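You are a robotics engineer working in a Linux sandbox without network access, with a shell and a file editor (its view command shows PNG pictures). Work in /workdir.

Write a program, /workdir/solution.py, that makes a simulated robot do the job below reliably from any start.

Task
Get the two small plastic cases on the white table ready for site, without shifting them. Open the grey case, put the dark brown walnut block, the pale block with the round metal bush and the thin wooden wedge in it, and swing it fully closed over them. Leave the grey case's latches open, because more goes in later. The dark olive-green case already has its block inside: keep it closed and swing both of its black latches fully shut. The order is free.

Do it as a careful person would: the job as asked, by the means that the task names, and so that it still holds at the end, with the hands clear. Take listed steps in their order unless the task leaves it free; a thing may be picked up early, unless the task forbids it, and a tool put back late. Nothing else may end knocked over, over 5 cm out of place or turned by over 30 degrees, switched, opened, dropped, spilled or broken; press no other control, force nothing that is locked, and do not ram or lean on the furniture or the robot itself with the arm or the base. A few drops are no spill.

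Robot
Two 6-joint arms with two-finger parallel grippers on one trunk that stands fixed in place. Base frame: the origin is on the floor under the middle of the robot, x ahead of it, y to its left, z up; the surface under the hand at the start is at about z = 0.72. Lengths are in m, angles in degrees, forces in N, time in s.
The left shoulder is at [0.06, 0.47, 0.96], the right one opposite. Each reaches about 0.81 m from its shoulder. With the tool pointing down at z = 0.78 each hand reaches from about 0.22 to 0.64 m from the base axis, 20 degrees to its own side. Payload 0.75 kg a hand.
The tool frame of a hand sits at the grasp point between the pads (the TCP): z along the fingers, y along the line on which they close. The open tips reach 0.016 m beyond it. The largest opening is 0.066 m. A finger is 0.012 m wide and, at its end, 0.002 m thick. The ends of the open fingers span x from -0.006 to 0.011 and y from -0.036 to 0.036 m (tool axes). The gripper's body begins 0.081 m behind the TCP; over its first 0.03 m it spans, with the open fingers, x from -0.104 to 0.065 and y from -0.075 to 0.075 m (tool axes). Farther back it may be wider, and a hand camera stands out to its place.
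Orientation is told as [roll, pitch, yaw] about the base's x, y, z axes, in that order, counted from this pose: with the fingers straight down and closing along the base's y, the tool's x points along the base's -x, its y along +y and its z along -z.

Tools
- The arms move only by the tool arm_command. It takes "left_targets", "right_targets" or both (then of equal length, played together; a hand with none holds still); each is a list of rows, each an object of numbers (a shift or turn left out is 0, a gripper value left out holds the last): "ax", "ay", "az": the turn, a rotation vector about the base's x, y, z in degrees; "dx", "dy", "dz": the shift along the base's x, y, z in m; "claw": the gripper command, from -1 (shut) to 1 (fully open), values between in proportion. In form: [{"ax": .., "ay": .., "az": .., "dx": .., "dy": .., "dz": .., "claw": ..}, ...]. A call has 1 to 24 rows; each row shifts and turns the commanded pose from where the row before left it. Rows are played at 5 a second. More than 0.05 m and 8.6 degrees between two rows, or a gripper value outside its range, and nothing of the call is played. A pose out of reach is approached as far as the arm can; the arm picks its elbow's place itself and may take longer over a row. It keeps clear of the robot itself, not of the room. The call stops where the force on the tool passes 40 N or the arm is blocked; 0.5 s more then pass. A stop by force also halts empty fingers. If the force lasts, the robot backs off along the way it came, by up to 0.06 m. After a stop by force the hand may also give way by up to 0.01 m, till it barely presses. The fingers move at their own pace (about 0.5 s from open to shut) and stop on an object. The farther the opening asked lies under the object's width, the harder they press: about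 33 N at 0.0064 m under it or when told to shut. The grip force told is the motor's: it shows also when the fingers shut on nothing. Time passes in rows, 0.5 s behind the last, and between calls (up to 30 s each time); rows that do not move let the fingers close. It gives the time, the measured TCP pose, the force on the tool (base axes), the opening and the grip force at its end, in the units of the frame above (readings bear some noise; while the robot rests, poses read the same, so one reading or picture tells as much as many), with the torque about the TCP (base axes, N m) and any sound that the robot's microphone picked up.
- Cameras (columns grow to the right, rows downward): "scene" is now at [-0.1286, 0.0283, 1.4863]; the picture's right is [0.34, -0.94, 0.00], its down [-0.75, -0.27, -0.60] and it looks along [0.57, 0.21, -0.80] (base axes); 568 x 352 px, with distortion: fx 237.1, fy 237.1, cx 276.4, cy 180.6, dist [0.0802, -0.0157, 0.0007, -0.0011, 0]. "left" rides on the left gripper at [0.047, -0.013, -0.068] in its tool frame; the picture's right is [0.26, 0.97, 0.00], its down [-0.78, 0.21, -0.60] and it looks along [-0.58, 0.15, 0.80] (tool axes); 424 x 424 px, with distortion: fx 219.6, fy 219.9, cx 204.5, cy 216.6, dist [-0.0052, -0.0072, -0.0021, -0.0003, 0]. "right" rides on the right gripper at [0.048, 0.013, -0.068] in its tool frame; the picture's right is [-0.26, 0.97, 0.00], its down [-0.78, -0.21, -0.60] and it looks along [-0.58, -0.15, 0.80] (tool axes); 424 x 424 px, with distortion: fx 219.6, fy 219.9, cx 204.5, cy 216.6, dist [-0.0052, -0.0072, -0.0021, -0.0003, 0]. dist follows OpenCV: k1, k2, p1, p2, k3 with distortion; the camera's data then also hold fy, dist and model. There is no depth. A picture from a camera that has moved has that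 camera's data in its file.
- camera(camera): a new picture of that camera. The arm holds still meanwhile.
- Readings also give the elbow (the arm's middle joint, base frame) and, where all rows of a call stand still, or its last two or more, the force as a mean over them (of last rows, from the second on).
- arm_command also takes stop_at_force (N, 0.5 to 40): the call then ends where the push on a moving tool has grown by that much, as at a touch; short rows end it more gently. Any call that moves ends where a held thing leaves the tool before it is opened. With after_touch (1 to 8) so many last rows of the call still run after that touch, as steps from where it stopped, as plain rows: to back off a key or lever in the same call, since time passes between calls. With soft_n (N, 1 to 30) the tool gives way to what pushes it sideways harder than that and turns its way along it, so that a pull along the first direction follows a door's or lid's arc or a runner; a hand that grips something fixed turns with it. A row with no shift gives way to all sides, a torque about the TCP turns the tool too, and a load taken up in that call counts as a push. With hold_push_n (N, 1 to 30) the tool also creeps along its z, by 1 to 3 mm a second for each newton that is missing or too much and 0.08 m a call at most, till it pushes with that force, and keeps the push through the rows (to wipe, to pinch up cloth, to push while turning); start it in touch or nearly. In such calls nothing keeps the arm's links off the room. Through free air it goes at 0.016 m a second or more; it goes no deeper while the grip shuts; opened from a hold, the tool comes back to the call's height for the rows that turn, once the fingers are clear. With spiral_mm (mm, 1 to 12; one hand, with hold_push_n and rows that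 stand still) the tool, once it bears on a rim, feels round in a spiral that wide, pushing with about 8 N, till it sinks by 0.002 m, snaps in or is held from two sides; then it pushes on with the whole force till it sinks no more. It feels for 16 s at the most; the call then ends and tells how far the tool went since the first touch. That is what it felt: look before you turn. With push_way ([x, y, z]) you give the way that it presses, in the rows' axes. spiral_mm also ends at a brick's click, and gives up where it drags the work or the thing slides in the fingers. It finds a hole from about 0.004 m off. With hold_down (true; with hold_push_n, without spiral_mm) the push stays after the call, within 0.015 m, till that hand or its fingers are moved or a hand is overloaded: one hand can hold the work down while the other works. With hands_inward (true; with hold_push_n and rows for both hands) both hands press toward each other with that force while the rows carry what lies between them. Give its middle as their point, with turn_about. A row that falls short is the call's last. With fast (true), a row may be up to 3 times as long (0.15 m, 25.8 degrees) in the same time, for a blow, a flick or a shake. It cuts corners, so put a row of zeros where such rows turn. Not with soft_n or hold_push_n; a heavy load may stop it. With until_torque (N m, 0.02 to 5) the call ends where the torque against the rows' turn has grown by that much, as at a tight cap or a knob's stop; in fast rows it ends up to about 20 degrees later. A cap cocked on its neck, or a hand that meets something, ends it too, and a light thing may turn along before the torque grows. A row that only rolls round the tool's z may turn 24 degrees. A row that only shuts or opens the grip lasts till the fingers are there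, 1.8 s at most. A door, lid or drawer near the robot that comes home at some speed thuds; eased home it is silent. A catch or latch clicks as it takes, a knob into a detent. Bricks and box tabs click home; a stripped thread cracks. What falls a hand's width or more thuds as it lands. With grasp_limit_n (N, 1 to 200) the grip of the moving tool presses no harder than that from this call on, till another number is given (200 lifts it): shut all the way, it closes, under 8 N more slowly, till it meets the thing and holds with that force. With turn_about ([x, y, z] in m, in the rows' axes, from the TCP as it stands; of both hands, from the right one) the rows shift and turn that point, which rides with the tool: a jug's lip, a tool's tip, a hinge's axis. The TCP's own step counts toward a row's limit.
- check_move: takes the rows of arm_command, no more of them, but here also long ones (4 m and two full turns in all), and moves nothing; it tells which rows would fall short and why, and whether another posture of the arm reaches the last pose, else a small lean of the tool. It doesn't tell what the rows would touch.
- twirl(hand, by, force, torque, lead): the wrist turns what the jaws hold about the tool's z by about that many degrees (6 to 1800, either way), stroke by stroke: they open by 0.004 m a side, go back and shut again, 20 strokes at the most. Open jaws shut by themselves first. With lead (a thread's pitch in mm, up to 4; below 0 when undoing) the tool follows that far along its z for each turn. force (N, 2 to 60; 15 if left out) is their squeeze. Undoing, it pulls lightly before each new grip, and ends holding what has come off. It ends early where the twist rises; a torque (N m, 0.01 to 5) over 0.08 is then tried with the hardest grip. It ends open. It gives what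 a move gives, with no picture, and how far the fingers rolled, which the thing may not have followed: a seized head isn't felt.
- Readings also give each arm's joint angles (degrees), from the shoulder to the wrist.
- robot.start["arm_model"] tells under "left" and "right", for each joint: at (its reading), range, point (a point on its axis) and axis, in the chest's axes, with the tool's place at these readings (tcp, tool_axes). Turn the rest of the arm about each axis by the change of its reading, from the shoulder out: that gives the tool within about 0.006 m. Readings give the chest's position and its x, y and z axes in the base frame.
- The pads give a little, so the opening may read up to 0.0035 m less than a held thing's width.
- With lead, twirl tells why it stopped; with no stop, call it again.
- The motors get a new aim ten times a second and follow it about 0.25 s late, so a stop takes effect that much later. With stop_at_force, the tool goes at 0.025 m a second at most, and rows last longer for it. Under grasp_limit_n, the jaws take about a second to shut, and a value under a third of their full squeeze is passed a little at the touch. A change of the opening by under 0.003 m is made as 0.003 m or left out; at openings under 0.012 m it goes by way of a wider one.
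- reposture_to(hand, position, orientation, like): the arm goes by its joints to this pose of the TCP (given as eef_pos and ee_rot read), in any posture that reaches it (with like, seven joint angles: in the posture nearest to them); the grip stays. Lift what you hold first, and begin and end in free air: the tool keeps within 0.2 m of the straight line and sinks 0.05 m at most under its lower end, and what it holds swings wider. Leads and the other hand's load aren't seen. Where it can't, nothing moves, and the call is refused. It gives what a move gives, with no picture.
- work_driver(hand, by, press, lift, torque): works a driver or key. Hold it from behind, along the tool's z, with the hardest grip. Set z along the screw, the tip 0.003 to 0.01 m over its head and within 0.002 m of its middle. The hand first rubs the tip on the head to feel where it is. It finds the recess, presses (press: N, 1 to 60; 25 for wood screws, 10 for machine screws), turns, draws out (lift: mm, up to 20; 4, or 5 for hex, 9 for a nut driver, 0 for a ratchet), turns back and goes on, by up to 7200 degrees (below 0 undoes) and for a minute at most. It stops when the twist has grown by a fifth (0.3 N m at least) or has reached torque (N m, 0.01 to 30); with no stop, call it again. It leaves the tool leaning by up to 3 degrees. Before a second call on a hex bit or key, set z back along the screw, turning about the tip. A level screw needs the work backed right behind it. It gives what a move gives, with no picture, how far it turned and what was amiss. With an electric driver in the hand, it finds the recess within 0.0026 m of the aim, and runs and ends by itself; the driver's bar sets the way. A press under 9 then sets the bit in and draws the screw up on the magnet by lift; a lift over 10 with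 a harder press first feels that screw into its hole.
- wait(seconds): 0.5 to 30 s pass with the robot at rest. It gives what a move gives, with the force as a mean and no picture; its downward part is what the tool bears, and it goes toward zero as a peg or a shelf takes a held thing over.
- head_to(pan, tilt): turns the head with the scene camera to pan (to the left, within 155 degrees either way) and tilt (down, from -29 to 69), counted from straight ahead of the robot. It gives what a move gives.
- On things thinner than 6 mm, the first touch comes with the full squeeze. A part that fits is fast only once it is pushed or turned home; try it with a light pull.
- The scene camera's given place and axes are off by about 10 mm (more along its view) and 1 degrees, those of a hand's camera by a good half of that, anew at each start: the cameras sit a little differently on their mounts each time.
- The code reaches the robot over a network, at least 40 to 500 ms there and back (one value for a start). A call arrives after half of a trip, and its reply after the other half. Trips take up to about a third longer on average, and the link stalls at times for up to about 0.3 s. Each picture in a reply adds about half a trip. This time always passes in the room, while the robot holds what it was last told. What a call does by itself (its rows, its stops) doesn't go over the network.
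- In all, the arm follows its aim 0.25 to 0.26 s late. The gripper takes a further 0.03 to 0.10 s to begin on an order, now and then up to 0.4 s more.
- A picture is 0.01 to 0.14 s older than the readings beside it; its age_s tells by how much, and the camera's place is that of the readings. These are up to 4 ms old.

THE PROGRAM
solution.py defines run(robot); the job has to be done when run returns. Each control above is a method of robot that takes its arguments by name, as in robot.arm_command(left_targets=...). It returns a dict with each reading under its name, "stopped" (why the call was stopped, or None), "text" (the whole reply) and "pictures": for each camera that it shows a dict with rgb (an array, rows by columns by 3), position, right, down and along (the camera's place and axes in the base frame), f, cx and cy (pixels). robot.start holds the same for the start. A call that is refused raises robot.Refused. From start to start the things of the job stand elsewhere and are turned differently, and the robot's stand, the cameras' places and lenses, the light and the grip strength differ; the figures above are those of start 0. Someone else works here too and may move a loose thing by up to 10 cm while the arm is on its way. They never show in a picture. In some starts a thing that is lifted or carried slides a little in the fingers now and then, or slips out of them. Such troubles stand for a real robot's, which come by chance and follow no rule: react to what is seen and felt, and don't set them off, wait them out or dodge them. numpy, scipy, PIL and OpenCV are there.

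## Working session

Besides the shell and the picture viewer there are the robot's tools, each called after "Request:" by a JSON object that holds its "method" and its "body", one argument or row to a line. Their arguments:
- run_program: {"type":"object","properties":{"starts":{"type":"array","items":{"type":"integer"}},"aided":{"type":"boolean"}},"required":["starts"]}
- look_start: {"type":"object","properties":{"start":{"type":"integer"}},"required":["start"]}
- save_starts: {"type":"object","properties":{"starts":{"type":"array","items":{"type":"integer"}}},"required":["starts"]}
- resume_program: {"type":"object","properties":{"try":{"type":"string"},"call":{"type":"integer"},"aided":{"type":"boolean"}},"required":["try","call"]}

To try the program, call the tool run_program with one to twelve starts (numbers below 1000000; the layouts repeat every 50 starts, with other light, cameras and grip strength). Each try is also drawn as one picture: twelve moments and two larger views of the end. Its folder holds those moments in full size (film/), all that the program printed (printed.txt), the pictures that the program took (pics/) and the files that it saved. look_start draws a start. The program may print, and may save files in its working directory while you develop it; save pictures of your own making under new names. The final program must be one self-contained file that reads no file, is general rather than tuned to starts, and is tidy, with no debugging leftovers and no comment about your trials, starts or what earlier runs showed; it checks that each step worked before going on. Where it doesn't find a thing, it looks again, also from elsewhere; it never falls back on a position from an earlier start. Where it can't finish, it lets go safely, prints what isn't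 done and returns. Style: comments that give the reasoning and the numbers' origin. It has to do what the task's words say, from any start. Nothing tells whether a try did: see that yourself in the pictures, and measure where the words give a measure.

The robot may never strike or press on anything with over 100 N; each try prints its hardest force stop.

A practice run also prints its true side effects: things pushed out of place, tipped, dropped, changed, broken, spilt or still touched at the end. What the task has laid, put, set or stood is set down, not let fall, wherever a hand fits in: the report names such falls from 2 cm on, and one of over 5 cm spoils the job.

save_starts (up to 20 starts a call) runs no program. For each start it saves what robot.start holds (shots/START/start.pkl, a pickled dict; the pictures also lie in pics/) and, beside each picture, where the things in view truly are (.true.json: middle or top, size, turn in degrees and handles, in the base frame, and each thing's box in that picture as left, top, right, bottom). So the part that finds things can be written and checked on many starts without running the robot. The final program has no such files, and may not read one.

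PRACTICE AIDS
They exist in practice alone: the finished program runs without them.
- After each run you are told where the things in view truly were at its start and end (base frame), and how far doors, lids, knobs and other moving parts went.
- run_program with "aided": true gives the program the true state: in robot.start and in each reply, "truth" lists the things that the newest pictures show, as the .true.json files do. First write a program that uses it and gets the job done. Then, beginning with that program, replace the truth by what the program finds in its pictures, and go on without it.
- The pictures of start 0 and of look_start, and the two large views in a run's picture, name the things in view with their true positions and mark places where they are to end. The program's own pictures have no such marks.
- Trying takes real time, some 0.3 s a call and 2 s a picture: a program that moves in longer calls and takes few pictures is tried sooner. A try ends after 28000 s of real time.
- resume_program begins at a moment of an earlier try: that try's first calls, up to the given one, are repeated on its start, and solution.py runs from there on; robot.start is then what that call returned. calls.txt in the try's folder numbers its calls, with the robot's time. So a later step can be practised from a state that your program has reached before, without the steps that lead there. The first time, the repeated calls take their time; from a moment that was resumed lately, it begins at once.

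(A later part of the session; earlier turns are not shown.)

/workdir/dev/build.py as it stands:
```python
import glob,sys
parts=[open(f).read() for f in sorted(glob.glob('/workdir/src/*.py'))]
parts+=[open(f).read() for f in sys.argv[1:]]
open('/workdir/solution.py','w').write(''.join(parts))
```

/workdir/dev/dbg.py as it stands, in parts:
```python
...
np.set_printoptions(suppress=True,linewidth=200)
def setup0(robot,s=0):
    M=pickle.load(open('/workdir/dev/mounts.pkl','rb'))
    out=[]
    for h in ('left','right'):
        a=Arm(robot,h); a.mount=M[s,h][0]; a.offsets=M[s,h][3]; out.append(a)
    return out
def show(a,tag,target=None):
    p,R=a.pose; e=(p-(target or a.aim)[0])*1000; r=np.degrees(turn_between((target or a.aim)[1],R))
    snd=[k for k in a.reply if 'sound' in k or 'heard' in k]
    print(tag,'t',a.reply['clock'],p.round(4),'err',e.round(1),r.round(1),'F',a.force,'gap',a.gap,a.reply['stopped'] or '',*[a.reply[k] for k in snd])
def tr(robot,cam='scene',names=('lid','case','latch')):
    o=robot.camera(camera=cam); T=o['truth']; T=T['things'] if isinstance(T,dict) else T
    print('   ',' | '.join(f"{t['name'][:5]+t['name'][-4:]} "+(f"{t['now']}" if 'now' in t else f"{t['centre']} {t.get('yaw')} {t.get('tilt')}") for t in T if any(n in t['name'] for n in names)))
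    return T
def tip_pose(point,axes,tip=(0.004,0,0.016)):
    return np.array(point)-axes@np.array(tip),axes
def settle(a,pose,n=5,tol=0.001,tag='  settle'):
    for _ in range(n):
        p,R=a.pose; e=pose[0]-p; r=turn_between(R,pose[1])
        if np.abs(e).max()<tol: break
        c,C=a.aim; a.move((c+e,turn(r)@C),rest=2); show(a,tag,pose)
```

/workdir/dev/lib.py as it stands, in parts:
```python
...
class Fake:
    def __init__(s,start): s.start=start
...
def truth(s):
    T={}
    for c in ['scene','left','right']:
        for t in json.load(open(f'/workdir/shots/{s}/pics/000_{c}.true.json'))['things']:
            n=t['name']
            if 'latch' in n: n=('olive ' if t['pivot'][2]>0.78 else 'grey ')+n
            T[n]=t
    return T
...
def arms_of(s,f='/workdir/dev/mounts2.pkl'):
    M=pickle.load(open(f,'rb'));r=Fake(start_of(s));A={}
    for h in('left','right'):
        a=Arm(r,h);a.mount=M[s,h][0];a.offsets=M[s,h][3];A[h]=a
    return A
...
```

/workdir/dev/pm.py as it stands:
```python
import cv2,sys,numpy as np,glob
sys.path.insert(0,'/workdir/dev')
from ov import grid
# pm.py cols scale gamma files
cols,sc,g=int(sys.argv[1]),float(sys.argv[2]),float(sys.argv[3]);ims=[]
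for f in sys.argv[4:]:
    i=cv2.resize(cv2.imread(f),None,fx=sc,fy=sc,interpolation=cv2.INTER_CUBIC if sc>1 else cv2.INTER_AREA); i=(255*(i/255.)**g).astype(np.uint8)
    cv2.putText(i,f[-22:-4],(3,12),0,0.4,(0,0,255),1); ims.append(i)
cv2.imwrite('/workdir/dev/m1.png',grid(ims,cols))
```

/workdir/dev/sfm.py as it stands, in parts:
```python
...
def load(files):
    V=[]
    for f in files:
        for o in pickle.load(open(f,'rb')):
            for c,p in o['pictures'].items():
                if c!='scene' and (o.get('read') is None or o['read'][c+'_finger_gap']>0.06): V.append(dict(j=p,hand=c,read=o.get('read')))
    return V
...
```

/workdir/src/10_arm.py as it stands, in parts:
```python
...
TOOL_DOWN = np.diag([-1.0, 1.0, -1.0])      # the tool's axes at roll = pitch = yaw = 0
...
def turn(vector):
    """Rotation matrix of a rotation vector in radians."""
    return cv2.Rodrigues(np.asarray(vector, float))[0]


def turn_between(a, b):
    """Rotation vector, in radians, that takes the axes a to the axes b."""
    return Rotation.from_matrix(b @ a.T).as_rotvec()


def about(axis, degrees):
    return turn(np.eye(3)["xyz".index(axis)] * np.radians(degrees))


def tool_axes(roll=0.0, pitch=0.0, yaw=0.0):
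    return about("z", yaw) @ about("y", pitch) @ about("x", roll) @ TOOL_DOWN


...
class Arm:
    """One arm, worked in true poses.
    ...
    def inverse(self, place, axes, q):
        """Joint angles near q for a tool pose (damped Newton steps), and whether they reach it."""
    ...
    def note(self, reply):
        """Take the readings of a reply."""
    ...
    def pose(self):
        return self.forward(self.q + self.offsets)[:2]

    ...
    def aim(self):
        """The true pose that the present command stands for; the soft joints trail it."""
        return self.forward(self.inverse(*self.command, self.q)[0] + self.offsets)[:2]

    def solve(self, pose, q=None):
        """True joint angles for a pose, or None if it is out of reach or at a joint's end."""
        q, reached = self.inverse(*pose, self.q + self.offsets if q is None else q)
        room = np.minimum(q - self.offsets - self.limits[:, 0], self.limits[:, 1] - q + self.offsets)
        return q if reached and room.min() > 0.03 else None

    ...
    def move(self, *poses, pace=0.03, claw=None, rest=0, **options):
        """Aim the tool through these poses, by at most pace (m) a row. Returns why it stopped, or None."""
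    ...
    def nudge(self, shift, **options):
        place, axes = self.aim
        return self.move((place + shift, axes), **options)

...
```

View /workdir/dev/m1.png

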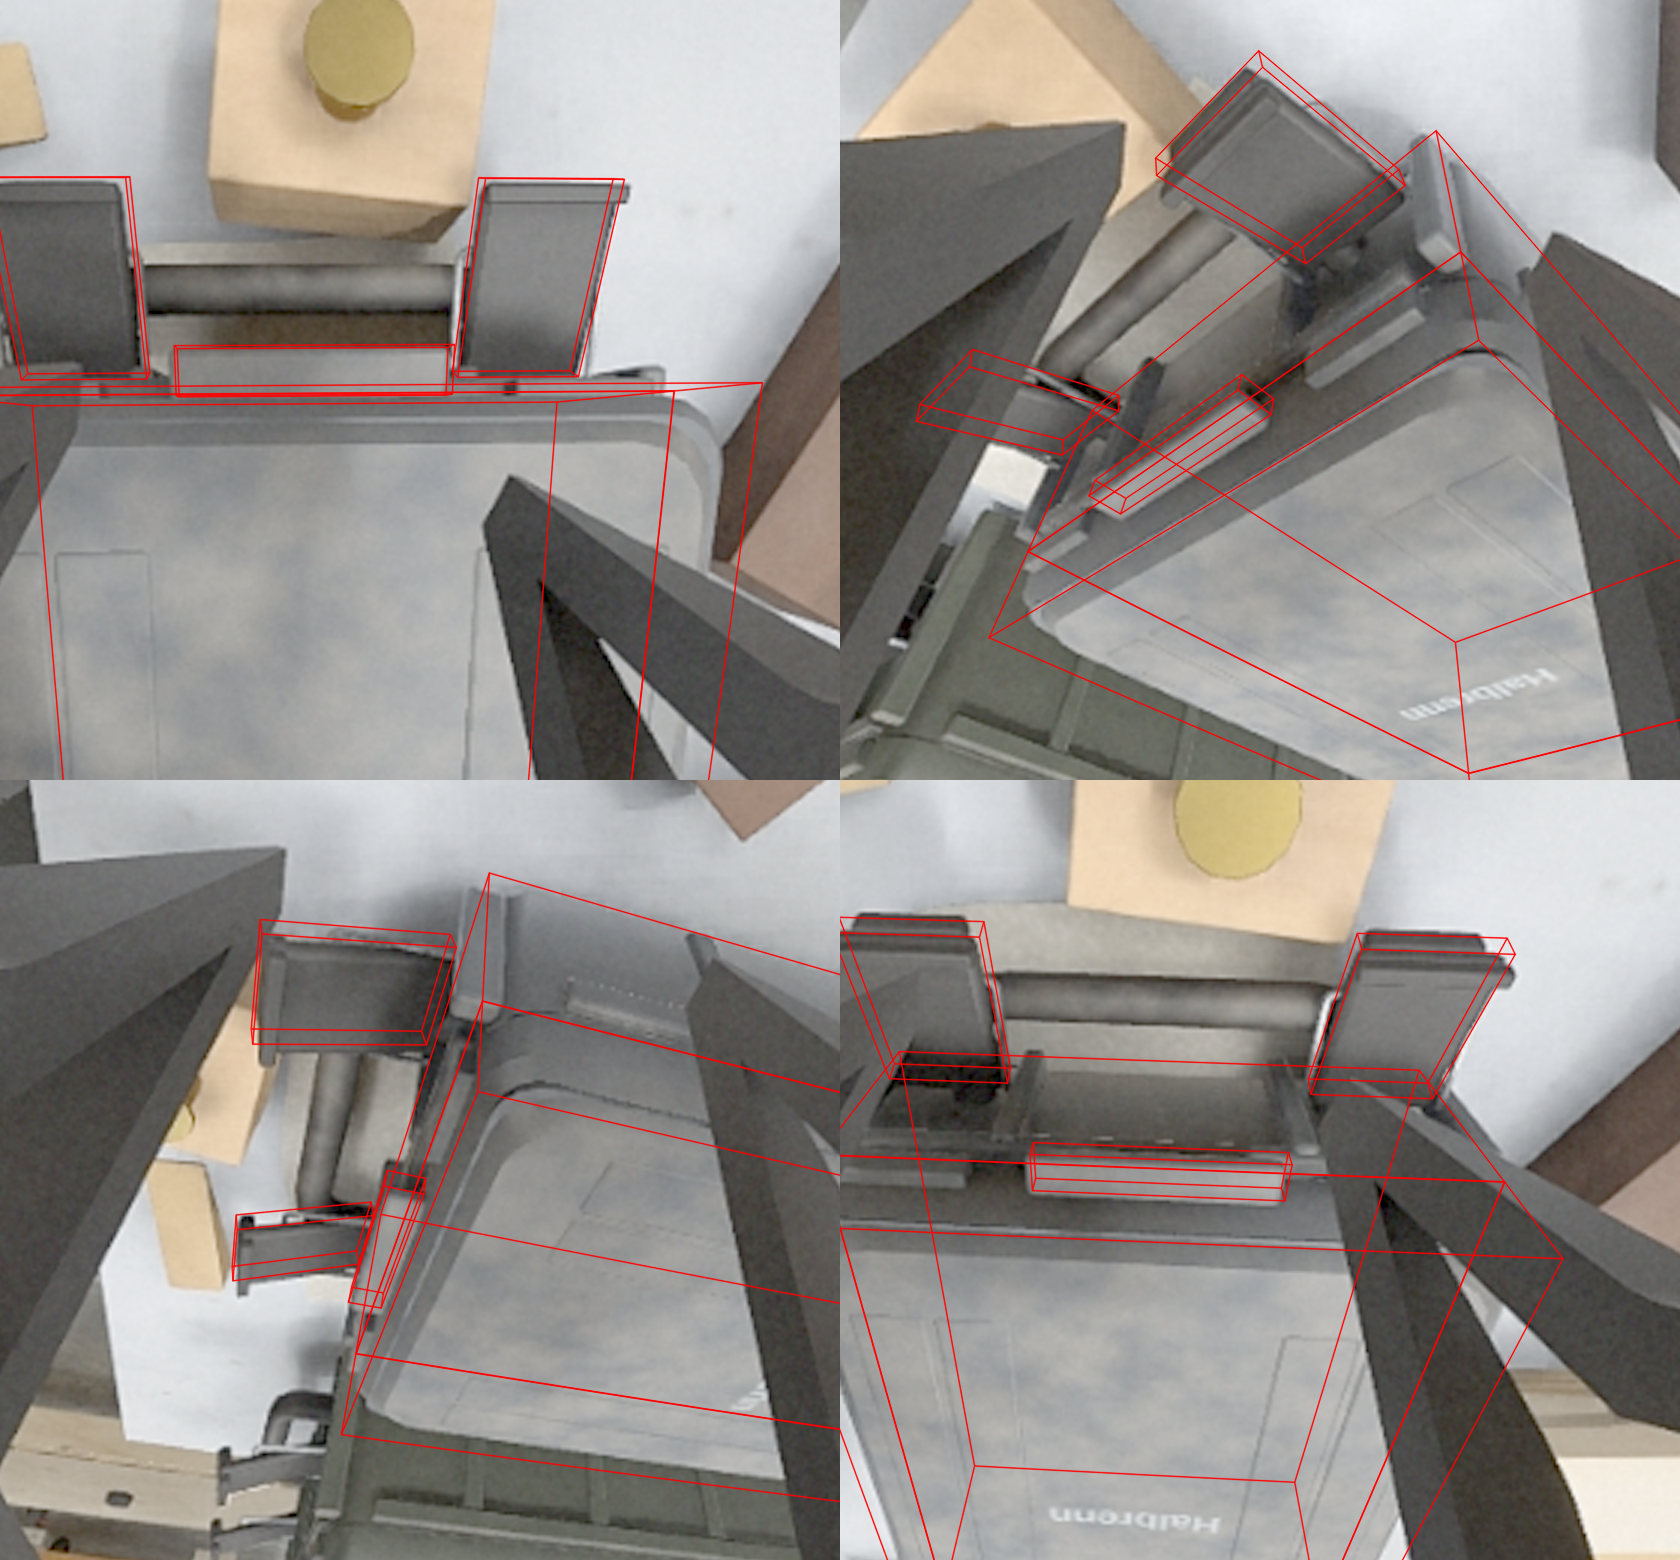

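```bash
cd /workdir; sed -i 's/mounts.pkl/mounts2.pkl/' dev/dbg.py; python3 - <<'E'
s=open('dev/dbg.py').read()
s=s.replace("names=('lid','case','latch')","names=('pull',)")
s=s.replace("a.reply['stopped'] or ''","(a.reply['stopped'] or '')[:70]")
open('dev/dbg.py','w').write(s)
E
cat > dev/e1.py <<'E'
def run(robot):
    L,R=setup0(robot)
    R.move((np.array([0.30,-0.32,1.05]),tool_axes(0,10,20)))
    H=np.array([0.683,0.2545,0.795]); B=(-0.001,0,0.016)
    A=tool_axes(0,-45,0)
    p=np.array([0.397,0.2545,0.789]); g=tip_pose(p,A,B)
    L.move((g[0]+[-0.02,0,0.08],A),claw=-1); show(L,'hover')
    h=(g[0]+[-0.015,0,0],A)
    L.move(h,pace=0.015,rest=2); show(L,'near'); settle(L,h); tr(robot,'left')
    L.nudge([0.015,0,0],pace=0.004,rest=2); show(L,'at',g); tr(robot)
    def arc(a): return tip_pose(H+about('y',a)@(p-H),tool_axes(0,-45-a,0),B)
    for a0,a1 in((0,5),(5,10),(10,20)):
        L.move(*[arc(a) for a in np.arange(a0+1,a1+.1,1.0)],pace=0.006); show(L,f'arc{a1}'); tr(robot)
    tr(robot,'left')
    L.move(arc(15),pace=0.006); show(L,'down'); tr(robot)
    L.nudge([-0.03,0,0],pace=0.01,rest=5); show(L,'back'); tr(robot); print([l for l in L.reply['text'].split('\n') if not l.startswith(('left','right','chest'))])
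E
python3 dev/build.py dev/dbg.py dev/e1.py
```

```text
(no output)
```

Request:
{"method": "run_program", "body": {
  "starts": [0],
  "aided": true
}}

```text
start 0: the program crashed; ended at 18 s after 14 calls; force stops 0; side effects: jig case lid was changed; jig case lid is still touched; picture: runs/008_start0/film.png
truly, at the start (base frame, m): rough walnut block middle [0.409, 0.458, 0.74], turned -28.0 degrees; bushed block middle [0.309, 0.268, 0.741], turned 85.0 degrees; left latch middle [0.374, 0.03, 0.804], turned to 70.0 degrees (shut 0.0, open 70.0); right latch middle [0.374, -0.111, 0.804], turned to 70.0 degrees (shut 0.0, open 70.0); oak wedge middle [0.303, 0.121, 0.729], turned 101.0 degrees; left latch middle [0.364, 0.324, 0.765], turned to 70.0 degrees (shut 0.0, open 70.0); brass bush middle [0.308, 0.268, 0.765], slid to 0.0 (shut 0.0, open 0.016); pull jig case lid middle [0.537, 0.255, 0.815], turned to -0.0 degrees (shut 0.0, open 105.0); hinge jig case lid middle [0.548, -0.04, 0.854], turned to -0.0 degrees (shut 0.0, open 105.0); right latch middle [0.365, 0.183, 0.765], turned to 70.0 degrees (shut 0.0, open 70.0); pull jig case middle [0.519, 0.255, 0.757], turned -90.0 degrees; shop rag middle [0.468, 0.201, 0.721], its own corners [[0.613, 0.09, 0.721], [0.572, 0.345, 0.721], [0.332, 0.31, 0.721], [0.373, 0.054, 0.721]], 100% lying open; hinge jig case middle [0.529, -0.04, 0.776], turned -90.0 degrees; nut driver middle [0.335, 0.629, 0.853], turned 90.0 degrees; battery pack middle [0.712, 0.31, 0.758], turned 90.0 degrees
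truly, at the end (base frame, m): rough walnut block middle [0.409, 0.458, 0.74], turned -28.0 degrees; pull jig case inside top [0.54, 0.255, 0.727], turned -89.0 degrees; bushed block middle [0.309, 0.268, 0.741], turned 85.0 degrees; left latch middle [0.374, 0.03, 0.804], turned to 70.0 degrees (shut 0.0, open 70.0); right latch middle [0.374, -0.111, 0.804], turned to 70.0 degrees (shut 0.0, open 70.0); oak wedge middle [0.303, 0.121, 0.729], turned 101.0 degrees; left latch middle [0.364, 0.323, 0.767], turned to 70.0 degrees (shut 0.0, open 70.0); right latch middle [0.366, 0.182, 0.767], turned to 70.0 degrees (shut 0.0, open 70.0); brass bush middle [0.308, 0.268, 0.765], slid to 0.0 (shut 0.0, open 0.016); pull jig case lid middle [0.55, 0.255, 0.853], turned to 15.1 degrees (shut 0.0, open 105.0); shop rag middle [0.468, 0.201, 0.721], its own corners [[0.614, 0.09, 0.721], [0.572, 0.345, 0.721], [0.332, 0.31, 0.721], [0.373, 0.054, 0.721]], 100% lying open; pull jig case middle [0.52, 0.254, 0.758], turned -89.0 degrees; hinge jig case lid middle [0.548, -0.04, 0.854], turned to -0.0 degrees (shut 0.0, open 105.0); battery pack middle [0.712, 0.31, 0.758], turned 90.0 degrees; hinge jig case middle [0.529, -0.04, 0.776], turned -90.0 degrees; nut driver middle [0.335, 0.629, 0.853], turned 90.0 degrees
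truly, parts that move: left latch turns from 0 (shut) to 70 (open) degrees: 70 at the start, 70 to 70 on the way, 70 at the end; right latch turns from 0 (shut) to 70 (open) degrees: 70 at the start, 70 to 70 on the way, 70 at the end; left latch turns from 0 (shut) to 70 (open) degrees: 70 at the start, 70 to 70 on the way, 70 at the end; brass bush slides from 0 (shut) to 16 (open) mm: 0 at the start, 0 to 0 on the way, 0 at the end; pull jig case lid turns from 0 (shut) to 105 (open) degrees: -0 at the start, -0 to 15.1 on the way, 15.1 at the end; hinge jig case lid turns from 0 (shut) to 105 (open) degrees: -0 at the start, -0 to -0 on the way, -0 at the end; right latch turns from 0 (shut) to 70 (open) degrees: 70 at the start, 70 to 70 on the way, 70 at the end; left latch turns from 0 (shut) to 70 (open) degrees: 70 at the start, 70 to 70 on the way, 70 at the end
hover t 4.4 [0.3658 0.2551 0.8873] err [0.8 0.6 7.7] [-1.1 -0.3  0.2] F [ 2.6 -0.2  4.7] gap 0.0 
near t 6.7 [0.3675 0.2543 0.8042] err [-2.5 -0.2  4.6] [-0.1 -0.3 -0.7] F [-2.1  2.   6.3] gap 0.0 
  settle t 7.9 [0.3687 0.2562 0.7982] err [-1.3  1.7 -1.4] [-0.   0.1  0.2] F [-5.3  6.   8.1] gap 0.0 
  settle t 9.1 [0.3699 0.2555 0.7987] err [-0.1  1.  -0.9] [0.2 0.1 0.2] F [-4.9  6.2  2.2] gap 0.0 
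    pull case [0.519, 0.255, 0.757] -90.0 0 | pull  lid -0.0
at t 11.2 [0.3851 0.2551 0.8003] err [0.1 0.6 0.7] [-0.1 -0.2  0.4] F [-7.4  6.   6.5] gap 0.0 
    pull  lid -0.0 | pull case [0.519, 0.255, 0.757] -90.0 0
arc5 t 13.2 [0.3813 0.2575 0.8146] err [-3.3  3.  -8.9] [ 0.7  1.1 -0.3] F [  7.1  -7.8 -12.5] gap 0.0 
    pull  lid 0.9 | pull case [0.519, 0.255, 0.758] -90.0 0
arc10 t 15.0 [0.384  0.2569 0.8384] err [-2.6  2.4 -8.7] [ 1.1  0.9 -0.3] F [  6.7  -7.2 -12.1] gap 0.0 
    pull  lid 5.6 | pull case [0.52, 0.255, 0.758] -89.0 1
arc20 t 17.8 [0.3943 0.2558 0.8844] err [-3.   1.3 -8.7] [ 1.4  1.  -0.5] F [  3.   -6.1 -10.3] gap 0.0 
Traceback (most recent call last):
  File "solution.py", line 456, in run
    L.move(*[arc(a) for a in np.arange(a0+1,a1+.1,1.0)],pace=0.006); show(L,f'arc{a1}'); tr(robot)
                                                                                         ~~^^^^^^^
  File "solution.py", line 435, in tr
    print('   ',' | '.join(f"{t['name'][:5]+t['name'][-4:]} "+(f"{t['now']}" if 'now' in t else f"{t['centre']} {t.get('yaw')} {t.get('tilt')}") for t in T if any(n in t['name'] for n in names)))
                ~~~~~~~~~~^^^^^^^^^^^^^^^^^^^^^^^^^^^^^^^^^^^^^^^^^^^^^^^^^^^^^^^^^^^^^^^^^^^^^^^^^^^^^^^^^^^^^^^^^^^^^^^^^^^^^^^^^^^^^^^^^^^^^^^^^^^^^^^^^^^^^^^^^^^^^^^^^^^^^^^^^^^^^^^^^^^^^^^^
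  File "solution.py", line 435, in <genexpr>
    print('   ',' | '.join(f"{t['name'][:5]+t['name'][-4:]} "+(f"{t['now']}" if 'now' in t else f"{t['centre']} {t.get('yaw')} {t.get('tilt')}") for t in T if any(n in t['name'] for n in names)))
                                                                                                   ~^^^^^^^^^^
KeyError: 'centre'
```

```bash
cd /workdir; python3 - <<'E'
s=open('dev/dbg.py').read()
s=s.replace("{t['centre']} {t.get('yaw')}","{t.get('centre',t)} {t.get('yaw')}")
s=s.replace("a=Arm(robot,h); a.mount","a=Arm(Shim(robot,s),h); a.robot=robot; a.note(robot.start); a.command=a.read; a.mount")
s=s.replace("def setup0","class Shim:\n    def __init__(x,robot,s): x.start=pickle.load(open(f'/workdir/shots/{s}/start.pkl','rb'))\ndef extra(a): print([l for l in a.reply['text'].split('\\n') if not l.startswith(('left','right','chest','clock','head','stops'))])\ndef setup0")
open('dev/dbg.py','w').write(s)
E
cat runs/008_start0/calls.txt | tail -4
cat > dev/e1.py <<'E'
def run(robot):
    L,R=setup0(robot); show(L,'start'); tr(robot)
    L.nudge([0,0,-0.03],pace=0.006,rest=5); show(L,'down'); tr(robot); extra(L)
    L.nudge([-0.03,0,0],pace=0.01,rest=15); show(L,'back'); tr(robot); extra(L); tr(robot,'left')
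E
python3 dev/build.py dev/dbg.py dev/e1.py
```

```text
11 15.0 s arm_command
12 15.1 s camera
13 17.8 s arm_command
14 17.9 s camera
```

Request:
{"method": "resume_program", "body": {
  "try": "008_start0",
  "call": 13,
  "aided": true
}}

```text
start 0: the program ran to its end; ended at 26 s after 6 calls; force stops 0; side effects: none; picture: runs/009_start0/film.png
truly, at the start (base frame, m): rough walnut block middle [0.409, 0.458, 0.74], turned -28.0 degrees; bushed block middle [0.309, 0.268, 0.741], turned 85.0 degrees; left latch middle [0.374, 0.03, 0.804], turned to 70.0 degrees (shut 0.0, open 70.0); right latch middle [0.374, -0.111, 0.804], turned to 70.0 degrees (shut 0.0, open 70.0); oak wedge middle [0.303, 0.121, 0.729], turned 101.0 degrees; left latch middle [0.364, 0.324, 0.765], turned to 70.0 degrees (shut 0.0, open 70.0); brass bush middle [0.308, 0.268, 0.765], slid to 0.0 (shut 0.0, open 0.016); pull jig case lid middle [0.537, 0.255, 0.815], turned to -0.0 degrees (shut 0.0, open 105.0); hinge jig case lid middle [0.548, -0.04, 0.854], turned to -0.0 degrees (shut 0.0, open 105.0); right latch middle [0.365, 0.183, 0.765], turned to 70.0 degrees (shut 0.0, open 70.0); pull jig case middle [0.519, 0.255, 0.757], turned -90.0 degrees; shop rag middle [0.468, 0.201, 0.721], its own corners [[0.613, 0.09, 0.721], [0.572, 0.345, 0.721], [0.332, 0.31, 0.721], [0.373, 0.054, 0.721]], 100% lying open; hinge jig case middle [0.529, -0.04, 0.776], turned -90.0 degrees; nut driver middle [0.335, 0.629, 0.853], turned 90.0 degrees; battery pack middle [0.712, 0.31, 0.758], turned 90.0 degrees
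truly, at the end (base frame, m): rough walnut block middle [0.409, 0.458, 0.74], turned -28.0 degrees; bushed block middle [0.309, 0.268, 0.741], turned 85.0 degrees; left latch middle [0.374, 0.03, 0.804], turned to 70.0 degrees (shut 0.0, open 70.0); right latch middle [0.374, -0.111, 0.804], turned to 70.0 degrees (shut 0.0, open 70.0); oak wedge middle [0.303, 0.121, 0.729], turned 101.0 degrees; left latch middle [0.363, 0.321, 0.765], turned to 69.7 degrees (shut 0.0, open 70.0); right latch middle [0.366, 0.18, 0.765], turned to 69.8 degrees (shut 0.0, open 70.0); pull jig case lid middle [0.537, 0.254, 0.815], turned to -0.0 degrees (shut 0.0, open 105.0); shop rag middle [0.468, 0.201, 0.721], its own corners [[0.613, 0.09, 0.721], [0.572, 0.345, 0.721], [0.332, 0.31, 0.721], [0.373, 0.054, 0.721]], 100% lying open; pull jig case middle [0.519, 0.254, 0.757], turned -89.0 degrees; hinge jig case lid middle [0.548, -0.04, 0.854], turned to -0.0 degrees (shut 0.0, open 105.0); hinge jig case middle [0.529, -0.04, 0.776], turned -90.0 degrees; battery pack middle [0.712, 0.31, 0.758], turned 90.0 degrees; plywood strip middle [0.595, 0.617, 0.729], turned 93.0 degrees
truly, parts that move: left latch turns from 0 (shut) to 70 (open) degrees: 70 at the start, 70 to 70 on the way, 70 at the end; right latch turns from 0 (shut) to 70 (open) degrees: 70 at the start, 70 to 70 on the way, 70 at the end; left latch turns from 0 (shut) to 70 (open) degrees: 70 at the start, 70 to 70 on the way, 70 at the end; brass bush slides from 0 (shut) to 16 (open) mm: 0 at the start, 0 to 0 on the way, 0 at the end; pull jig case lid turns from 0 (shut) to 105 (open) degrees: -0 at the start, -0 to 15.1 on the way, -0 at the end; hinge jig case lid turns from 0 (shut) to 105 (open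) degrees: -0 at the start, -0 to -0 on the way, -0 at the end; right latch turns from 0 (shut) to 70 (open) degrees: 70 at the start, 70 to 70 on the way, 70 at the end; left latch turns from 0 (shut) to 70 (open) degrees: 70 at the start, 70 to 70 on the way, 70 at the end
start t 17.8 [0.3944 0.2556 0.8843] err [0. 0. 0.] [0. 0. 0.] F [  2.6  -5.6 -11.4] gap 0.0 
    pull side {'name': 'pull jig case inside', 'top': [0.54, 0.255, 0.727], 'size': [0.186, 0.256], 'yaw': -89.0} -89.0 None | pull  lid 15.1 | pull case [0.52, 0.254, 0.758] -89.0 1
down t 20.9 [0.3951 0.2526 0.8665] err [ 0.7 -3.  12.3] [-1.5 -1.4 -0.4] F [-2.3 -0.6  6.2] gap 0.0 
    pull  lid 12.3 | pull case [0.521, 0.254, 0.758] -89.0 1
[]
back t 25.5 [0.3671 0.2552 0.8598] err [ 2.7 -0.3  5.5] [-0.2 -1.  -0.1] F [ 4.7 -5.2 -7.6] gap 0.0  thud
    pull  lid -0.0 | pull case [0.519, 0.254, 0.757] -89.0 0
['heard: thud']
    pull  lid -0.0 | pull case [0.519, 0.254, 0.757] -89.0 0
```

```bash
cd /workdir; cat > dev/t11.py <<'E'
from lib import *
A=arms_of(0);L=A['left'];L.offsets*=0
print(np.degrees(L.limits).T)
for s in range(0,40,3):
    T=truth(s); print(s,T['pull jig case lid']['pivot'],T.get('battery pack',{}).get('centre'))
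def run(H,roll,yaw,efun):
    q=L.q.copy(); last=L.pose; out=[]
    for th in range(0,106,5):
        e=efun(th); R=about('z',yaw)@about('y',-90-e)@about('z',roll)@TOOL_DOWN
        p=H+about('y',th)@[-0.283,0,-0.003]-R@[0.004,0.033*(-np.sign(R[2,1])),0.016]
        sp=turn_between(last[1],R)
        for k in np.linspace(0,1,11)[1:]: q,ok=L.inverse(last[0]+(p-last[0])*k,turn(sp*k)@last[1],q)
        last=(p,R)
        if th%15==0: print('  ',th,e,ok,np.degrees(q).round(),(p-0.2*R[:,2]).round(2),'LIM' if L.solve((p,R),q) is None else '')
for H in ([0.683,0.255,0.795],[0.735,0.155,0.795]):
  for roll in (90,-90):
    print(H,roll); run(np.array(H),roll,0,lambda th:np.interp(th,[0,10,45,105],[-40,-40,0,0]))
E
python3 dev/t11.py
```

```text
[[-175. -104.    2. -175. -105. -175.]
 [ 175.   70.  178.  175.  126.  175.]]
0 [0.683, 0.256, 0.795] [0.712, 0.31, 0.758]
3 [0.682, 0.206, 0.795] None
6 [0.682, 0.206, 0.795] None
9 [0.682, 0.206, 0.795] [0.712, 0.26, 0.758]
12 [0.682, 0.256, 0.795] None
15 [0.733, 0.206, 0.795] None
18 [0.683, 0.256, 0.795] None
21 [0.732, 0.206, 0.795] None
24 [0.682, 0.206, 0.795] None
27 [0.682, 0.206, 0.795] None
30 [0.682, 0.206, 0.795] None
33 [0.732, 0.156, 0.795] None
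36 [0.683, 0.256, 0.795] None
39 [0.683, 0.256, 0.795] [0.712, 0.31, 0.758]
[0.683, 0.255, 0.795] 90
   0 -40.0 True [  47.   19.  135. -108.   36.  236.] [0.26 0.26 0.96] LIM
   15 -34.285714285714285 True [ 48.   7. 134. -98.  38. 222.] [0.25 0.26 1.01] LIM
   30 -17.142857142857146 True [  50.    4.  135. -111.   51.  230.] [0.24 0.26 1.03] LIM
   45 0.0 True [  46.    7.  132. -126.   62.  238.] [0.26 0.26 1.03] LIM
   60 0.0 True [  39.    7.  119. -127.   51.  230.] [0.32 0.26 1.07] LIM
   75 0.0 True [  32.   13.  104. -126.   41.  224.] [0.39 0.26 1.1 ] LIM
   90 0.0 True [  28.   23.   86. -123.   33.  218.] [0.46 0.26 1.11] LIM
   105 0.0 True [  24.   37.   65. -115.   26.  207.] [0.54 0.26 1.1 ] LIM
[0.683, 0.255, 0.795] -90
   0 -40.0 True [  48.   20.  133. -106.   36.   55.] [0.26 0.25 0.96] 
   15 -34.285714285714285 True [ 49.   8. 133. -96.  39.  41.] [0.25 0.25 1.01] 
   30 -17.142857142857146 True [  51.    5.  134. -109.   52.   49.] [0.24 0.25 1.03] 
   45 0.0 True [  47.    8.  130. -125.   63.   57.] [0.26 0.25 1.03] 
   60 0.0 True [  40.    8.  118. -125.   52.   49.] [0.32 0.25 1.07] 
   75 0.0 True [  33.   14.  103. -124.   42.   43.] [0.39 0.25 1.1 ] 
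   90 0.0 True [  28.   24.   85. -121.   34.   36.] [0.46 0.25 1.11] 
   105 0.0 True [  25.   38.   63. -113.   27.   25.] [0.54 0.25 1.1 ] 
[0.735, 0.155, 0.795] 90
   0 -40.0 True [ 51.  31. 109. -86.  37. 214.] [0.31 0.16 0.96] LIM
   15 -34.285714285714285 True [ 52.  23. 109. -83.  41. 207.] [0.3  0.16 1.01] LIM
   30 -17.142857142857146 True [  53.   20.  110. -101.   51.  218.] [0.29 0.16 1.03] LIM
   45 0.0 True [  50.   22.  106. -117.   60.  226.] [0.32 0.16 1.03] LIM
   60 0.0 True [  45.   24.   93. -115.   51.  216.] [0.37 0.16 1.07] LIM
   75 0.0 True [  39.   31.   76. -109.   42.  205.] [0.44 0.16 1.1 ] LIM
   90 0.0 True [ 34.  45.  50. -96.  34. 187.] [0.52 0.16 1.11] LIM
   105 0.0 False [ 30.  65.  12. -65.  29. 151.] [0.59 0.16 1.1 ] LIM
[0.735, 0.155, 0.795] -90
   0 -40.0 True [ 52.  32. 108. -84.  37.  32.] [0.31 0.15 0.96] 
   15 -34.285714285714285 True [ 53.  23. 108. -82.  42.  26.] [0.3  0.15 1.01] 
   30 -17.142857142857146 True [ 54.  21. 109. -99.  52.  37.] [0.29 0.15 1.03] 
   45 0.0 True [  51.   23.  105. -116.   61.   45.] [0.32 0.15 1.03] 
   60 0.0 True [  45.   25.   92. -114.   51.   35.] [0.37 0.15 1.07] 
   75 0.0 True [  40.   32.   74. -108.   42.   24.] [0.44 0.15 1.1 ] 
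   90 0.0 True [ 35.  46.  47. -94.  35.   5.] [0.52 0.15 1.11] 
   105 0.0 False [ 31.  66.  11. -61.  31. -32.] [0.59 0.15 1.1 ] LIM
```

```bash
cd /workdir; cat > dev/e1.py <<'E'
def run(robot):
    L,R=setup0(robot)
    R.move((np.array([0.30,-0.32,1.05]),tool_axes(0,10,20)))
    H=np.array([0.683,0.2545,0.795])
    def ori(e): return about('y',-90-e)@about('z',-90)@TOOL_DOWN
    A=ori(-35); T=np.array([0.004,-0.033*np.sign(A[2,1]),0.0155])
    def inlid(th): p,M=L.pose; return about('y',-th)@(p+M@T-H)
    p=np.array([-0.286,0,-0.002]); g=tip_pose(H+p,A,T)
    L.move((g[0]+[-0.02,0,0.08],A),claw=1); show(L,'hover')
    h=(g[0]+[-0.015,0,0],A)
    L.move(h,pace=0.015,rest=2); show(L,'near'); settle(L,h); tr(robot,'left')
    L.nudge([0.015,0,0],pace=0.004,rest=2); show(L,'at',g); print(inlid(0))
    trim=L.aim[0]-g[0]
    def arc(a):
        q=np.array([np.interp(a,[0,4],[-0.286,-0.2845]),0,np.interp(a,[0,2],[-0.002,0.003])])
        return tip_pose(H+about('y',a)@q,ori(np.interp(a,[0,10,50],[-35,-35,0])),T)
    prev=0
    for a in (2,5,10,20,30,40,50,60,70,75,80,85,90):
        L.move(*[(arc(b)[0]+trim,arc(b)[1]) for b in np.linspace(prev,a,6)[1:]],pace=0.008); prev=a
        e=L.pose[0]+L.pose[1]@T-arc(a)[0]-arc(a)[1]@T; trim=trim-e*0.8
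        if a<60 and a not in(10,30): print(a,(e*1000).round(1),L.force); continue
        print(a,(e*1000).round(1),L.force,L.reply.get('heard')); tr(robot,names=('pull jig case lid',))
        if a>=60:
            L.nudge([-0.02,0,0],pace=0.005,rest=5); print('   back',L.pose[0].round(4),L.reply.get('heard')); tr(robot,names=('pull jig case lid',)); L.nudge([0.02,0,0],pace=0.005)
    tr(robot); tr(robot,'left')
E
python3 dev/build.py dev/dbg.py dev/e1.py
```

```text
(no output)
```

Request:
{"method": "run_program", "body": {
  "starts": [0],
  "aided": true
}}

```text
start 0: the program ran to its end; ended at 70 s after 49 calls; force stops 0; side effects: jig case lid was changed; jig case lid is still touched; picture: runs/010_start0/film.png
truly, at the start (base frame, m): rough walnut block middle [0.409, 0.458, 0.74], turned -28.0 degrees; bushed block middle [0.309, 0.268, 0.741], turned 85.0 degrees; left latch middle [0.374, 0.03, 0.804], turned to 70.0 degrees (shut 0.0, open 70.0); right latch middle [0.374, -0.111, 0.804], turned to 70.0 degrees (shut 0.0, open 70.0); oak wedge middle [0.303, 0.121, 0.729], turned 101.0 degrees; left latch middle [0.364, 0.324, 0.765], turned to 70.0 degrees (shut 0.0, open 70.0); brass bush middle [0.308, 0.268, 0.765], slid to 0.0 (shut 0.0, open 0.016); pull jig case lid middle [0.537, 0.255, 0.815], turned to -0.0 degrees (shut 0.0, open 105.0); hinge jig case lid middle [0.548, -0.04, 0.854], turned to -0.0 degrees (shut 0.0, open 105.0); right latch middle [0.365, 0.183, 0.765], turned to 70.0 degrees (shut 0.0, open 70.0); pull jig case middle [0.519, 0.255, 0.757], turned -90.0 degrees; shop rag middle [0.468, 0.201, 0.721], its own corners [[0.613, 0.09, 0.721], [0.572, 0.345, 0.721], [0.332, 0.31, 0.721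], [0.373, 0.054, 0.721]], 100% lying open; hinge jig case middle [0.529, -0.04, 0.776], turned -90.0 degrees; nut driver middle [0.335, 0.629, 0.853], turned 90.0 degrees; battery pack middle [0.712, 0.31, 0.758], turned 90.0 degrees
truly, at the end (base frame, m): rough walnut block middle [0.409, 0.458, 0.74], turned -28.0 degrees; pull jig case inside top [0.54, 0.255, 0.726], turned -90.0 degrees; bushed block middle [0.309, 0.268, 0.741], turned 85.0 degrees; left latch middle [0.374, 0.03, 0.804], turned to 70.0 degrees (shut 0.0, open 70.0); right latch middle [0.374, -0.111, 0.804], turned to 70.0 degrees (shut 0.0, open 70.0); oak wedge middle [0.303, 0.121, 0.729], turned 101.0 degrees; pull jig case lid middle [0.701, 0.256, 0.938], turned to 88.2 degrees (shut 0.0, open 105.0); battery pack middle [0.712, 0.31, 0.758], turned 90.0 degrees; pull jig case middle [0.52, 0.255, 0.758], turned -90.0 degrees; hinge jig case lid middle [0.548, -0.04, 0.854], turned to -0.0 degrees (shut 0.0, open 105.0); cordless driver middle [0.837, 0.325, 0.752], turned 90.0 degrees; clamp screw middle [0.849, 0.171, 0.733], turned to 0.0 degrees (shut 0.0, open 3600.0); shop rag middle [0.468, 0.201, 0.721], its own corners [[0.614, 0.09, 0.721], [0.572, 0.345, 0.721], [0.332, 0.31, 0.721], [0.373, 0.054, 0.721]], 100% lying open
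truly, parts that move: left latch turns from 0 (shut) to 70 (open) degrees: 70 at the start, 70 to 70 on the way, 70 at the end; right latch turns from 0 (shut) to 70 (open) degrees: 70 at the start, 70 to 70 on the way, 70 at the end; left latch turns from 0 (shut) to 70 (open) degrees: 70 at the start, 70 to 70 on the way, 70 at the end; brass bush slides from 0 (shut) to 16 (open) mm: 0 at the start, 0 to 0 on the way, 0 at the end; pull jig case lid turns from 0 (shut) to 105 (open) degrees: -0 at the start, -0 to 88.2 on the way, 88.2 at the end; hinge jig case lid turns from 0 (shut) to 105 (open) degrees: -0 at the start, -0 to -0 on the way, -0 at the end; right latch turns from 0 (shut) to 70 (open) degrees: 70 at the start, 70 to 70 on the way, 70 at the end; right latch turns from 0 (shut) to 70 (open) degrees: 70 at the start, 70 to 70 on the way, 70 at the end
hover t 6.2 [0.3842 0.2504 0.9163] err [ 1.  -0.1  7.4] [-0.9  0.9 -0.3] F [ 0.7 -1.5  5.4] gap 0.066 
near t 8.5 [0.3869 0.248  0.8344] err [-1.4 -2.5  5.5] [-0.7  1.1 -1.1] F [ 0.3 -1.2  6.1] gap 0.066 
  settle t 9.7 [0.3885 0.2542 0.828 ] err [ 0.3  3.7 -1. ] [0.4 0.2 0.1] F [-0.7  2.9  7.6] gap 0.066 
  settle t 10.9 [0.3869 0.2516 0.8281] err [-1.3  1.1 -0.8] [ 0.2 -0.   0.1] F [-3.3  8.   6.1] gap 0.066 
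  settle t 12.1 [0.388  0.2502 0.8288] err [-0.3 -0.3 -0.1] [ 0.  -0.1  0.1] F [-4.4  7.7  6.4] gap 0.066 
    pull  lid -0.0 | pull case [0.519, 0.255, 0.757] -90.0 0
at t 14.2 [0.4031 0.2505 0.8287] err [-0.2  0.  -0.2] [-0.  -0.3  0.2] F [-7.   5.7  5.9] gap 0.066 
[-0.2859713  -0.00004434 -0.00227454]
2 [ -3.3   2.1 -11.3] [  1.   -3.1 -10. ]
5 [-2.9  1.8 -6.7] [ -3.8   0.5 -11.8]
10 [-0.  -0.9 -0.8] [ -3.   -0.6 -11.4] None
    pull  lid 9.1
20 [ 2.  -1.2 -1.6] [  1.8  -0.2 -10.9]
30 [ 0.9 -2.6 -1.3] [-0.2 -1.1 -9.9] None
    pull  lid 28.3
40 [ 1.4 -1.8  1.8] [-2.3  1.5 -6.7]
50 [-0.7 -0.9 10. ] [-9.5  8.4  2.8]
60 [1.9 0.2 3.5] [-11.4   6.5  -1.1] None
    pull  lid 58.6
   back [0.5159 0.2484 1.0678] None
    pull  lid 54.9
70 [ 0.4 -0.9  0.6] [-12.1   6.8   0.2] None
    pull  lid 68.0
   back [0.5602 0.2493 1.0908] None
    pull  lid 64.9
75 [ 0.  -1.2  0.5] [-12.6   7.4  -0.3] None
    pull  lid 73.0
   back [0.5834 0.249  1.0996] None
    pull  lid 69.9
80 [-0.4 -0.4  1.6] [-14.3   6.    1.2] None
    pull  lid 78.0
   back [0.6077 0.2496 1.1067] None
    pull  lid 75.1
85 [ 0.7 -0.2  2.5] [-14.2   5.7   0. ] None
    pull  lid 83.2
   back [0.6319 0.2496 1.1115] None
    pull  lid 80.1
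90 [-0.6 -0.1  3.1] [-14.1   6.2   2.4] None
    pull  lid 88.0
   back [0.6556 0.2502 1.1145] None
    pull  lid 85.0
    pull side {'name': 'pull jig case inside', 'top': [0.54, 0.255, 0.726], 'size': [0.186, 0.256], 'yaw': -90.0} -90.0 None | pull  lid 88.2 | pull case [0.52, 0.255, 0.758] -90.0 1
    pull side {'name': 'pull jig case inside', 'top': [0.54, 0.255, 0.726], 'size': [0.186, 0.256], 'yaw': -90.0} -90.0 None | pull  lid 88.2 | pull case [0.52, 0.255, 0.758] -90.0 1
```

```bash
cd /workdir; tail -4 runs/010_start0/calls.txt; cat > dev/e1.py <<'E'
def run(robot):
    L,R=setup0(robot)
    for k in range(7):
        L.nudge([0.0125,0,-0.001-0.0006*k],pace=0.004,rest=2); show(L,'on'); tr(robot,names=('pull jig case lid','batt'))
    tr(robot); tr(robot,'left')
    L.nudge([-0.05,0,0.004],pace=0.005,rest=10); show(L,'back'); tr(robot)
    L.nudge([-0.05,0,0],pace=0.005,rest=10); show(L,'back'); tr(robot); tr(robot,'left')
E
python3 dev/build.py dev/dbg.py dev/e1.py
```

```text
46 68.0 s camera
47 69.7 s arm_command
48 69.8 s camera
49 70.0 s camera
```

Request:
{"method": "resume_program", "body": {
  "try": "010_start0",
  "call": 47,
  "aided": true
}}

```text
start 0: the program ran to its end; ended at 95 s after 21 calls; force stops 0; side effects: jig case lid was changed; jig case lid is still touched; picture: runs/011_start0/film.png
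truly, at the start (base frame, m): rough walnut block middle [0.409, 0.458, 0.74], turned -28.0 degrees; bushed block middle [0.309, 0.268, 0.741], turned 85.0 degrees; left latch middle [0.374, 0.03, 0.804], turned to 70.0 degrees (shut 0.0, open 70.0); right latch middle [0.374, -0.111, 0.804], turned to 70.0 degrees (shut 0.0, open 70.0); oak wedge middle [0.303, 0.121, 0.729], turned 101.0 degrees; left latch middle [0.364, 0.324, 0.765], turned to 70.0 degrees (shut 0.0, open 70.0); brass bush middle [0.308, 0.268, 0.765], slid to 0.0 (shut 0.0, open 0.016); pull jig case lid middle [0.537, 0.255, 0.815], turned to -0.0 degrees (shut 0.0, open 105.0); hinge jig case lid middle [0.548, -0.04, 0.854], turned to -0.0 degrees (shut 0.0, open 105.0); right latch middle [0.365, 0.183, 0.765], turned to 70.0 degrees (shut 0.0, open 70.0); pull jig case middle [0.519, 0.255, 0.757], turned -90.0 degrees; shop rag middle [0.468, 0.201, 0.721], its own corners [[0.613, 0.09, 0.721], [0.572, 0.345, 0.721], [0.332, 0.31, 0.721], [0.373, 0.054, 0.721]], 100% lying open; hinge jig case middle [0.529, -0.04, 0.776], turned -90.0 degrees; nut driver middle [0.335, 0.629, 0.853], turned 90.0 degrees; battery pack middle [0.712, 0.31, 0.758], turned 90.0 degrees
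truly, at the end (base frame, m): rough walnut block middle [0.409, 0.458, 0.74], turned -28.0 degrees; pull jig case inside top [0.54, 0.255, 0.726], turned -89.0 degrees; bushed block middle [0.309, 0.268, 0.741], turned 85.0 degrees; left latch middle [0.374, 0.03, 0.804], turned to 70.0 degrees (shut 0.0, open 70.0); right latch middle [0.374, -0.111, 0.804], turned to 70.0 degrees (shut 0.0, open 70.0); oak wedge middle [0.303, 0.121, 0.729], turned 101.0 degrees; pull jig case lid middle [0.695, 0.257, 0.939], turned to 85.9 degrees (shut 0.0, open 105.0); battery pack middle [0.712, 0.31, 0.758], turned 90.0 degrees; pull jig case middle [0.519, 0.255, 0.758], turned -89.0 degrees; hinge jig case lid middle [0.548, -0.04, 0.854], turned to -0.0 degrees (shut 0.0, open 105.0); cordless driver middle [0.837, 0.325, 0.752], turned 90.0 degrees; clamp screw middle [0.849, 0.171, 0.733], turned to 0.0 degrees (shut 0.0, open 3600.0); shop rag middle [0.468, 0.201, 0.721], its own corners [[0.613, 0.09, 0.721], [0.572, 0.345, 0.721], [0.332, 0.31, 0.721], [0.373, 0.054, 0.721]], 100% lying open
truly, parts that move: left latch turns from 0 (shut) to 70 (open) degrees: 70 at the start, 70 to 70 on the way, 70 at the end; right latch turns from 0 (shut) to 70 (open) degrees: 70 at the start, 70 to 70 on the way, 70 at the end; left latch turns from 0 (shut) to 70 (open) degrees: 70 at the start, 70 to 70 on the way, 70 at the end; brass bush slides from 0 (shut) to 16 (open) mm: 0 at the start, 0 to 0 on the way, 0 at the end; pull jig case lid turns from 0 (shut) to 105 (open) degrees: -0 at the start, -0 to 105 on the way, 85.9 at the end; hinge jig case lid turns from 0 (shut) to 105 (open) degrees: -0 at the start, -0 to -0 on the way, -0 at the end; right latch turns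 from 0 (shut) to 70 (open) degrees: 70 at the start, 70 to 70 on the way, 70 at the end; right latch turns from 0 (shut) to 70 (open) degrees: 70 at the start, 70 to 70 on the way, 70 at the end
on t 71.5 [0.6838 0.2517 1.116 ] err [0.5 1.  1.3] [0.1 0.2 0.3] F [-12.4   5.4   2.5] gap 0.0653 
    pull  lid 90.8 | battepack [0.712, 0.31, 0.758] 90.0 87
on t 73.5 [0.6961 0.2505 1.1155] err [ 0.3 -0.2  2.5] [0.  0.  0.2] F [-14.6   5.6   3.2] gap 0.0653 
    pull  lid 93.3 | battepack [0.712, 0.31, 0.757] 90.0 88
on t 75.5 [0.7079 0.2505 1.1154] err [-0.4 -0.2  4.5] [-0.1 -0.2  0.1] F [-14.6   4.9   4.6] gap 0.065 
    pull  lid 96.1 | battepack [0.712, 0.31, 0.757] 90.0 88
on t 77.6 [0.7199 0.2503 1.1149] err [-0.9 -0.4  6.9] [-0.  -0.3  0. ] F [-14.9   5.5   4.5] gap 0.065 
    pull  lid 99.0 | battepack [0.712, 0.31, 0.757] 90.0 88
on t 79.6 [0.7312 0.2492 1.1137] err [-2.1 -1.5  9. ] [-0.1 -0.6 -0.1] F [-14.1   4.6   6.1] gap 0.065 
    pull  lid 101.5 | battepack [0.712, 0.31, 0.757] 90.0 88
on t 81.6 [0.744  0.2489 1.112 ] err [-1.8 -1.8 11.4] [ 0.3 -0.5  0.1] F [-15.6   4.1   6.7] gap 0.0647 
    pull  lid 104.4 | battepack [0.712, 0.31, 0.757] 90.0 88
on t 83.6 [0.7554 0.249  1.1097] err [-3.  -1.7 13.7] [ 0.3 -0.8 -0. ] F [-14.    4.1   8.6] gap 0.0647 
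    pull  lid 105.0 | battepack [0.712, 0.31, 0.757] 90.0 88
    pull side {'name': 'pull jig case inside', 'top': [0.539, 0.255, 0.734], 'size': [0.186, 0.256], 'yaw': -89.0} -89.0 None | pull  lid 105.0 | pull case [0.519, 0.255, 0.765] -89.0 1
    pull side {'name': 'pull jig case inside', 'top': [0.539, 0.255, 0.734], 'size': [0.186, 0.256], 'yaw': -89.0} -89.0 None | pull  lid 105.0 | pull case [0.519, 0.255, 0.765] -89.0 1
back t 89.1 [0.7085 0.2502 1.1144] err [ 0.1 -0.5 14.3] [ 0.6 -1.3  0.2] F [13.1 -6.2 13.2] gap 0.064 
    pull side {'name': 'pull jig case inside', 'top': [0.54, 0.255, 0.727], 'size': [0.186, 0.256], 'yaw': -89.0} -89.0 None | pull  lid 96.5 | pull case [0.519, 0.255, 0.758] -89.0 0
back t 94.1 [0.6592 0.2509 1.114 ] err [ 0.9  0.2 13.9] [ 0.9 -1.3  0.1] F [10.  -4.9 13.1] gap 0.0642 
    pull side {'name': 'pull jig case inside', 'top': [0.54, 0.255, 0.726], 'size': [0.186, 0.256], 'yaw': -89.0} -89.0 None | pull  lid 85.9 | pull case [0.519, 0.255, 0.758] -89.0 1
    pull side {'name': 'pull jig case inside', 'top': [0.54, 0.255, 0.726], 'size': [0.186, 0.256], 'yaw': -89.0} -89.0 None | pull  lid 85.9 | pull case [0.519, 0.255, 0.758] -89.0 1
```

```bash
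cd /workdir; ls runs/011_start0/pics runs/011_start0/film | tr '\n' ' '; cat runs/011_start0/calls.txt | sed -n '46,70p' | tr '\n' ';'; python3 dev/pm.py 2 1.3 0.6 $(ls runs/011_start0/pics/*left.png | tail -2) $(ls runs/011_start0/film/*.png | tail -2)
```

```text
runs/011_start0/film: 00_0s.png 01_12s.png 02_25s.png 03_36s.png 04_49s.png 05_62s.png 06_74s.png 07_78s.png 08_82s.png 09_84s.png 10_89s.png 11_95s.png  runs/011_start0/pics: 061_scene.json 061_scene.png 063_scene.json 063_scene.png 065_scene.json 065_scene.png 067_scene.json 067_scene.png 069_scene.json 069_scene.png 071_scene.json 071_scene.png 073_scene.json 073_scene.png 074_scene.json 074_scene.png 075_left.json 075_left.png 078_scene.json 078_scene.png 080_scene.json 080_scene.png 081_left.json 081_left.png 46 68.0 s camera;47 69.7 s arm_command;48 71.5 s arm_command;49 71.6 s camera;50 73.5 s arm_command;51 73.6 s camera;52 75.5 s arm_command;53 75.7 s camera;54 77.6 s arm_command;55 77.7 s camera;56 79.6 s arm_command;57 79.7 s camera;58 81.6 s arm_command;59 81.8 s camera;60 83.6 s arm_command;61 83.8 s camera;62 84.0 s camera;63 84.2 s camera;64 89.1 s arm_command;65 89.2 s camera;66 94.1 s arm_command;67 94.2 s camera;68 94.4 s camera;
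```

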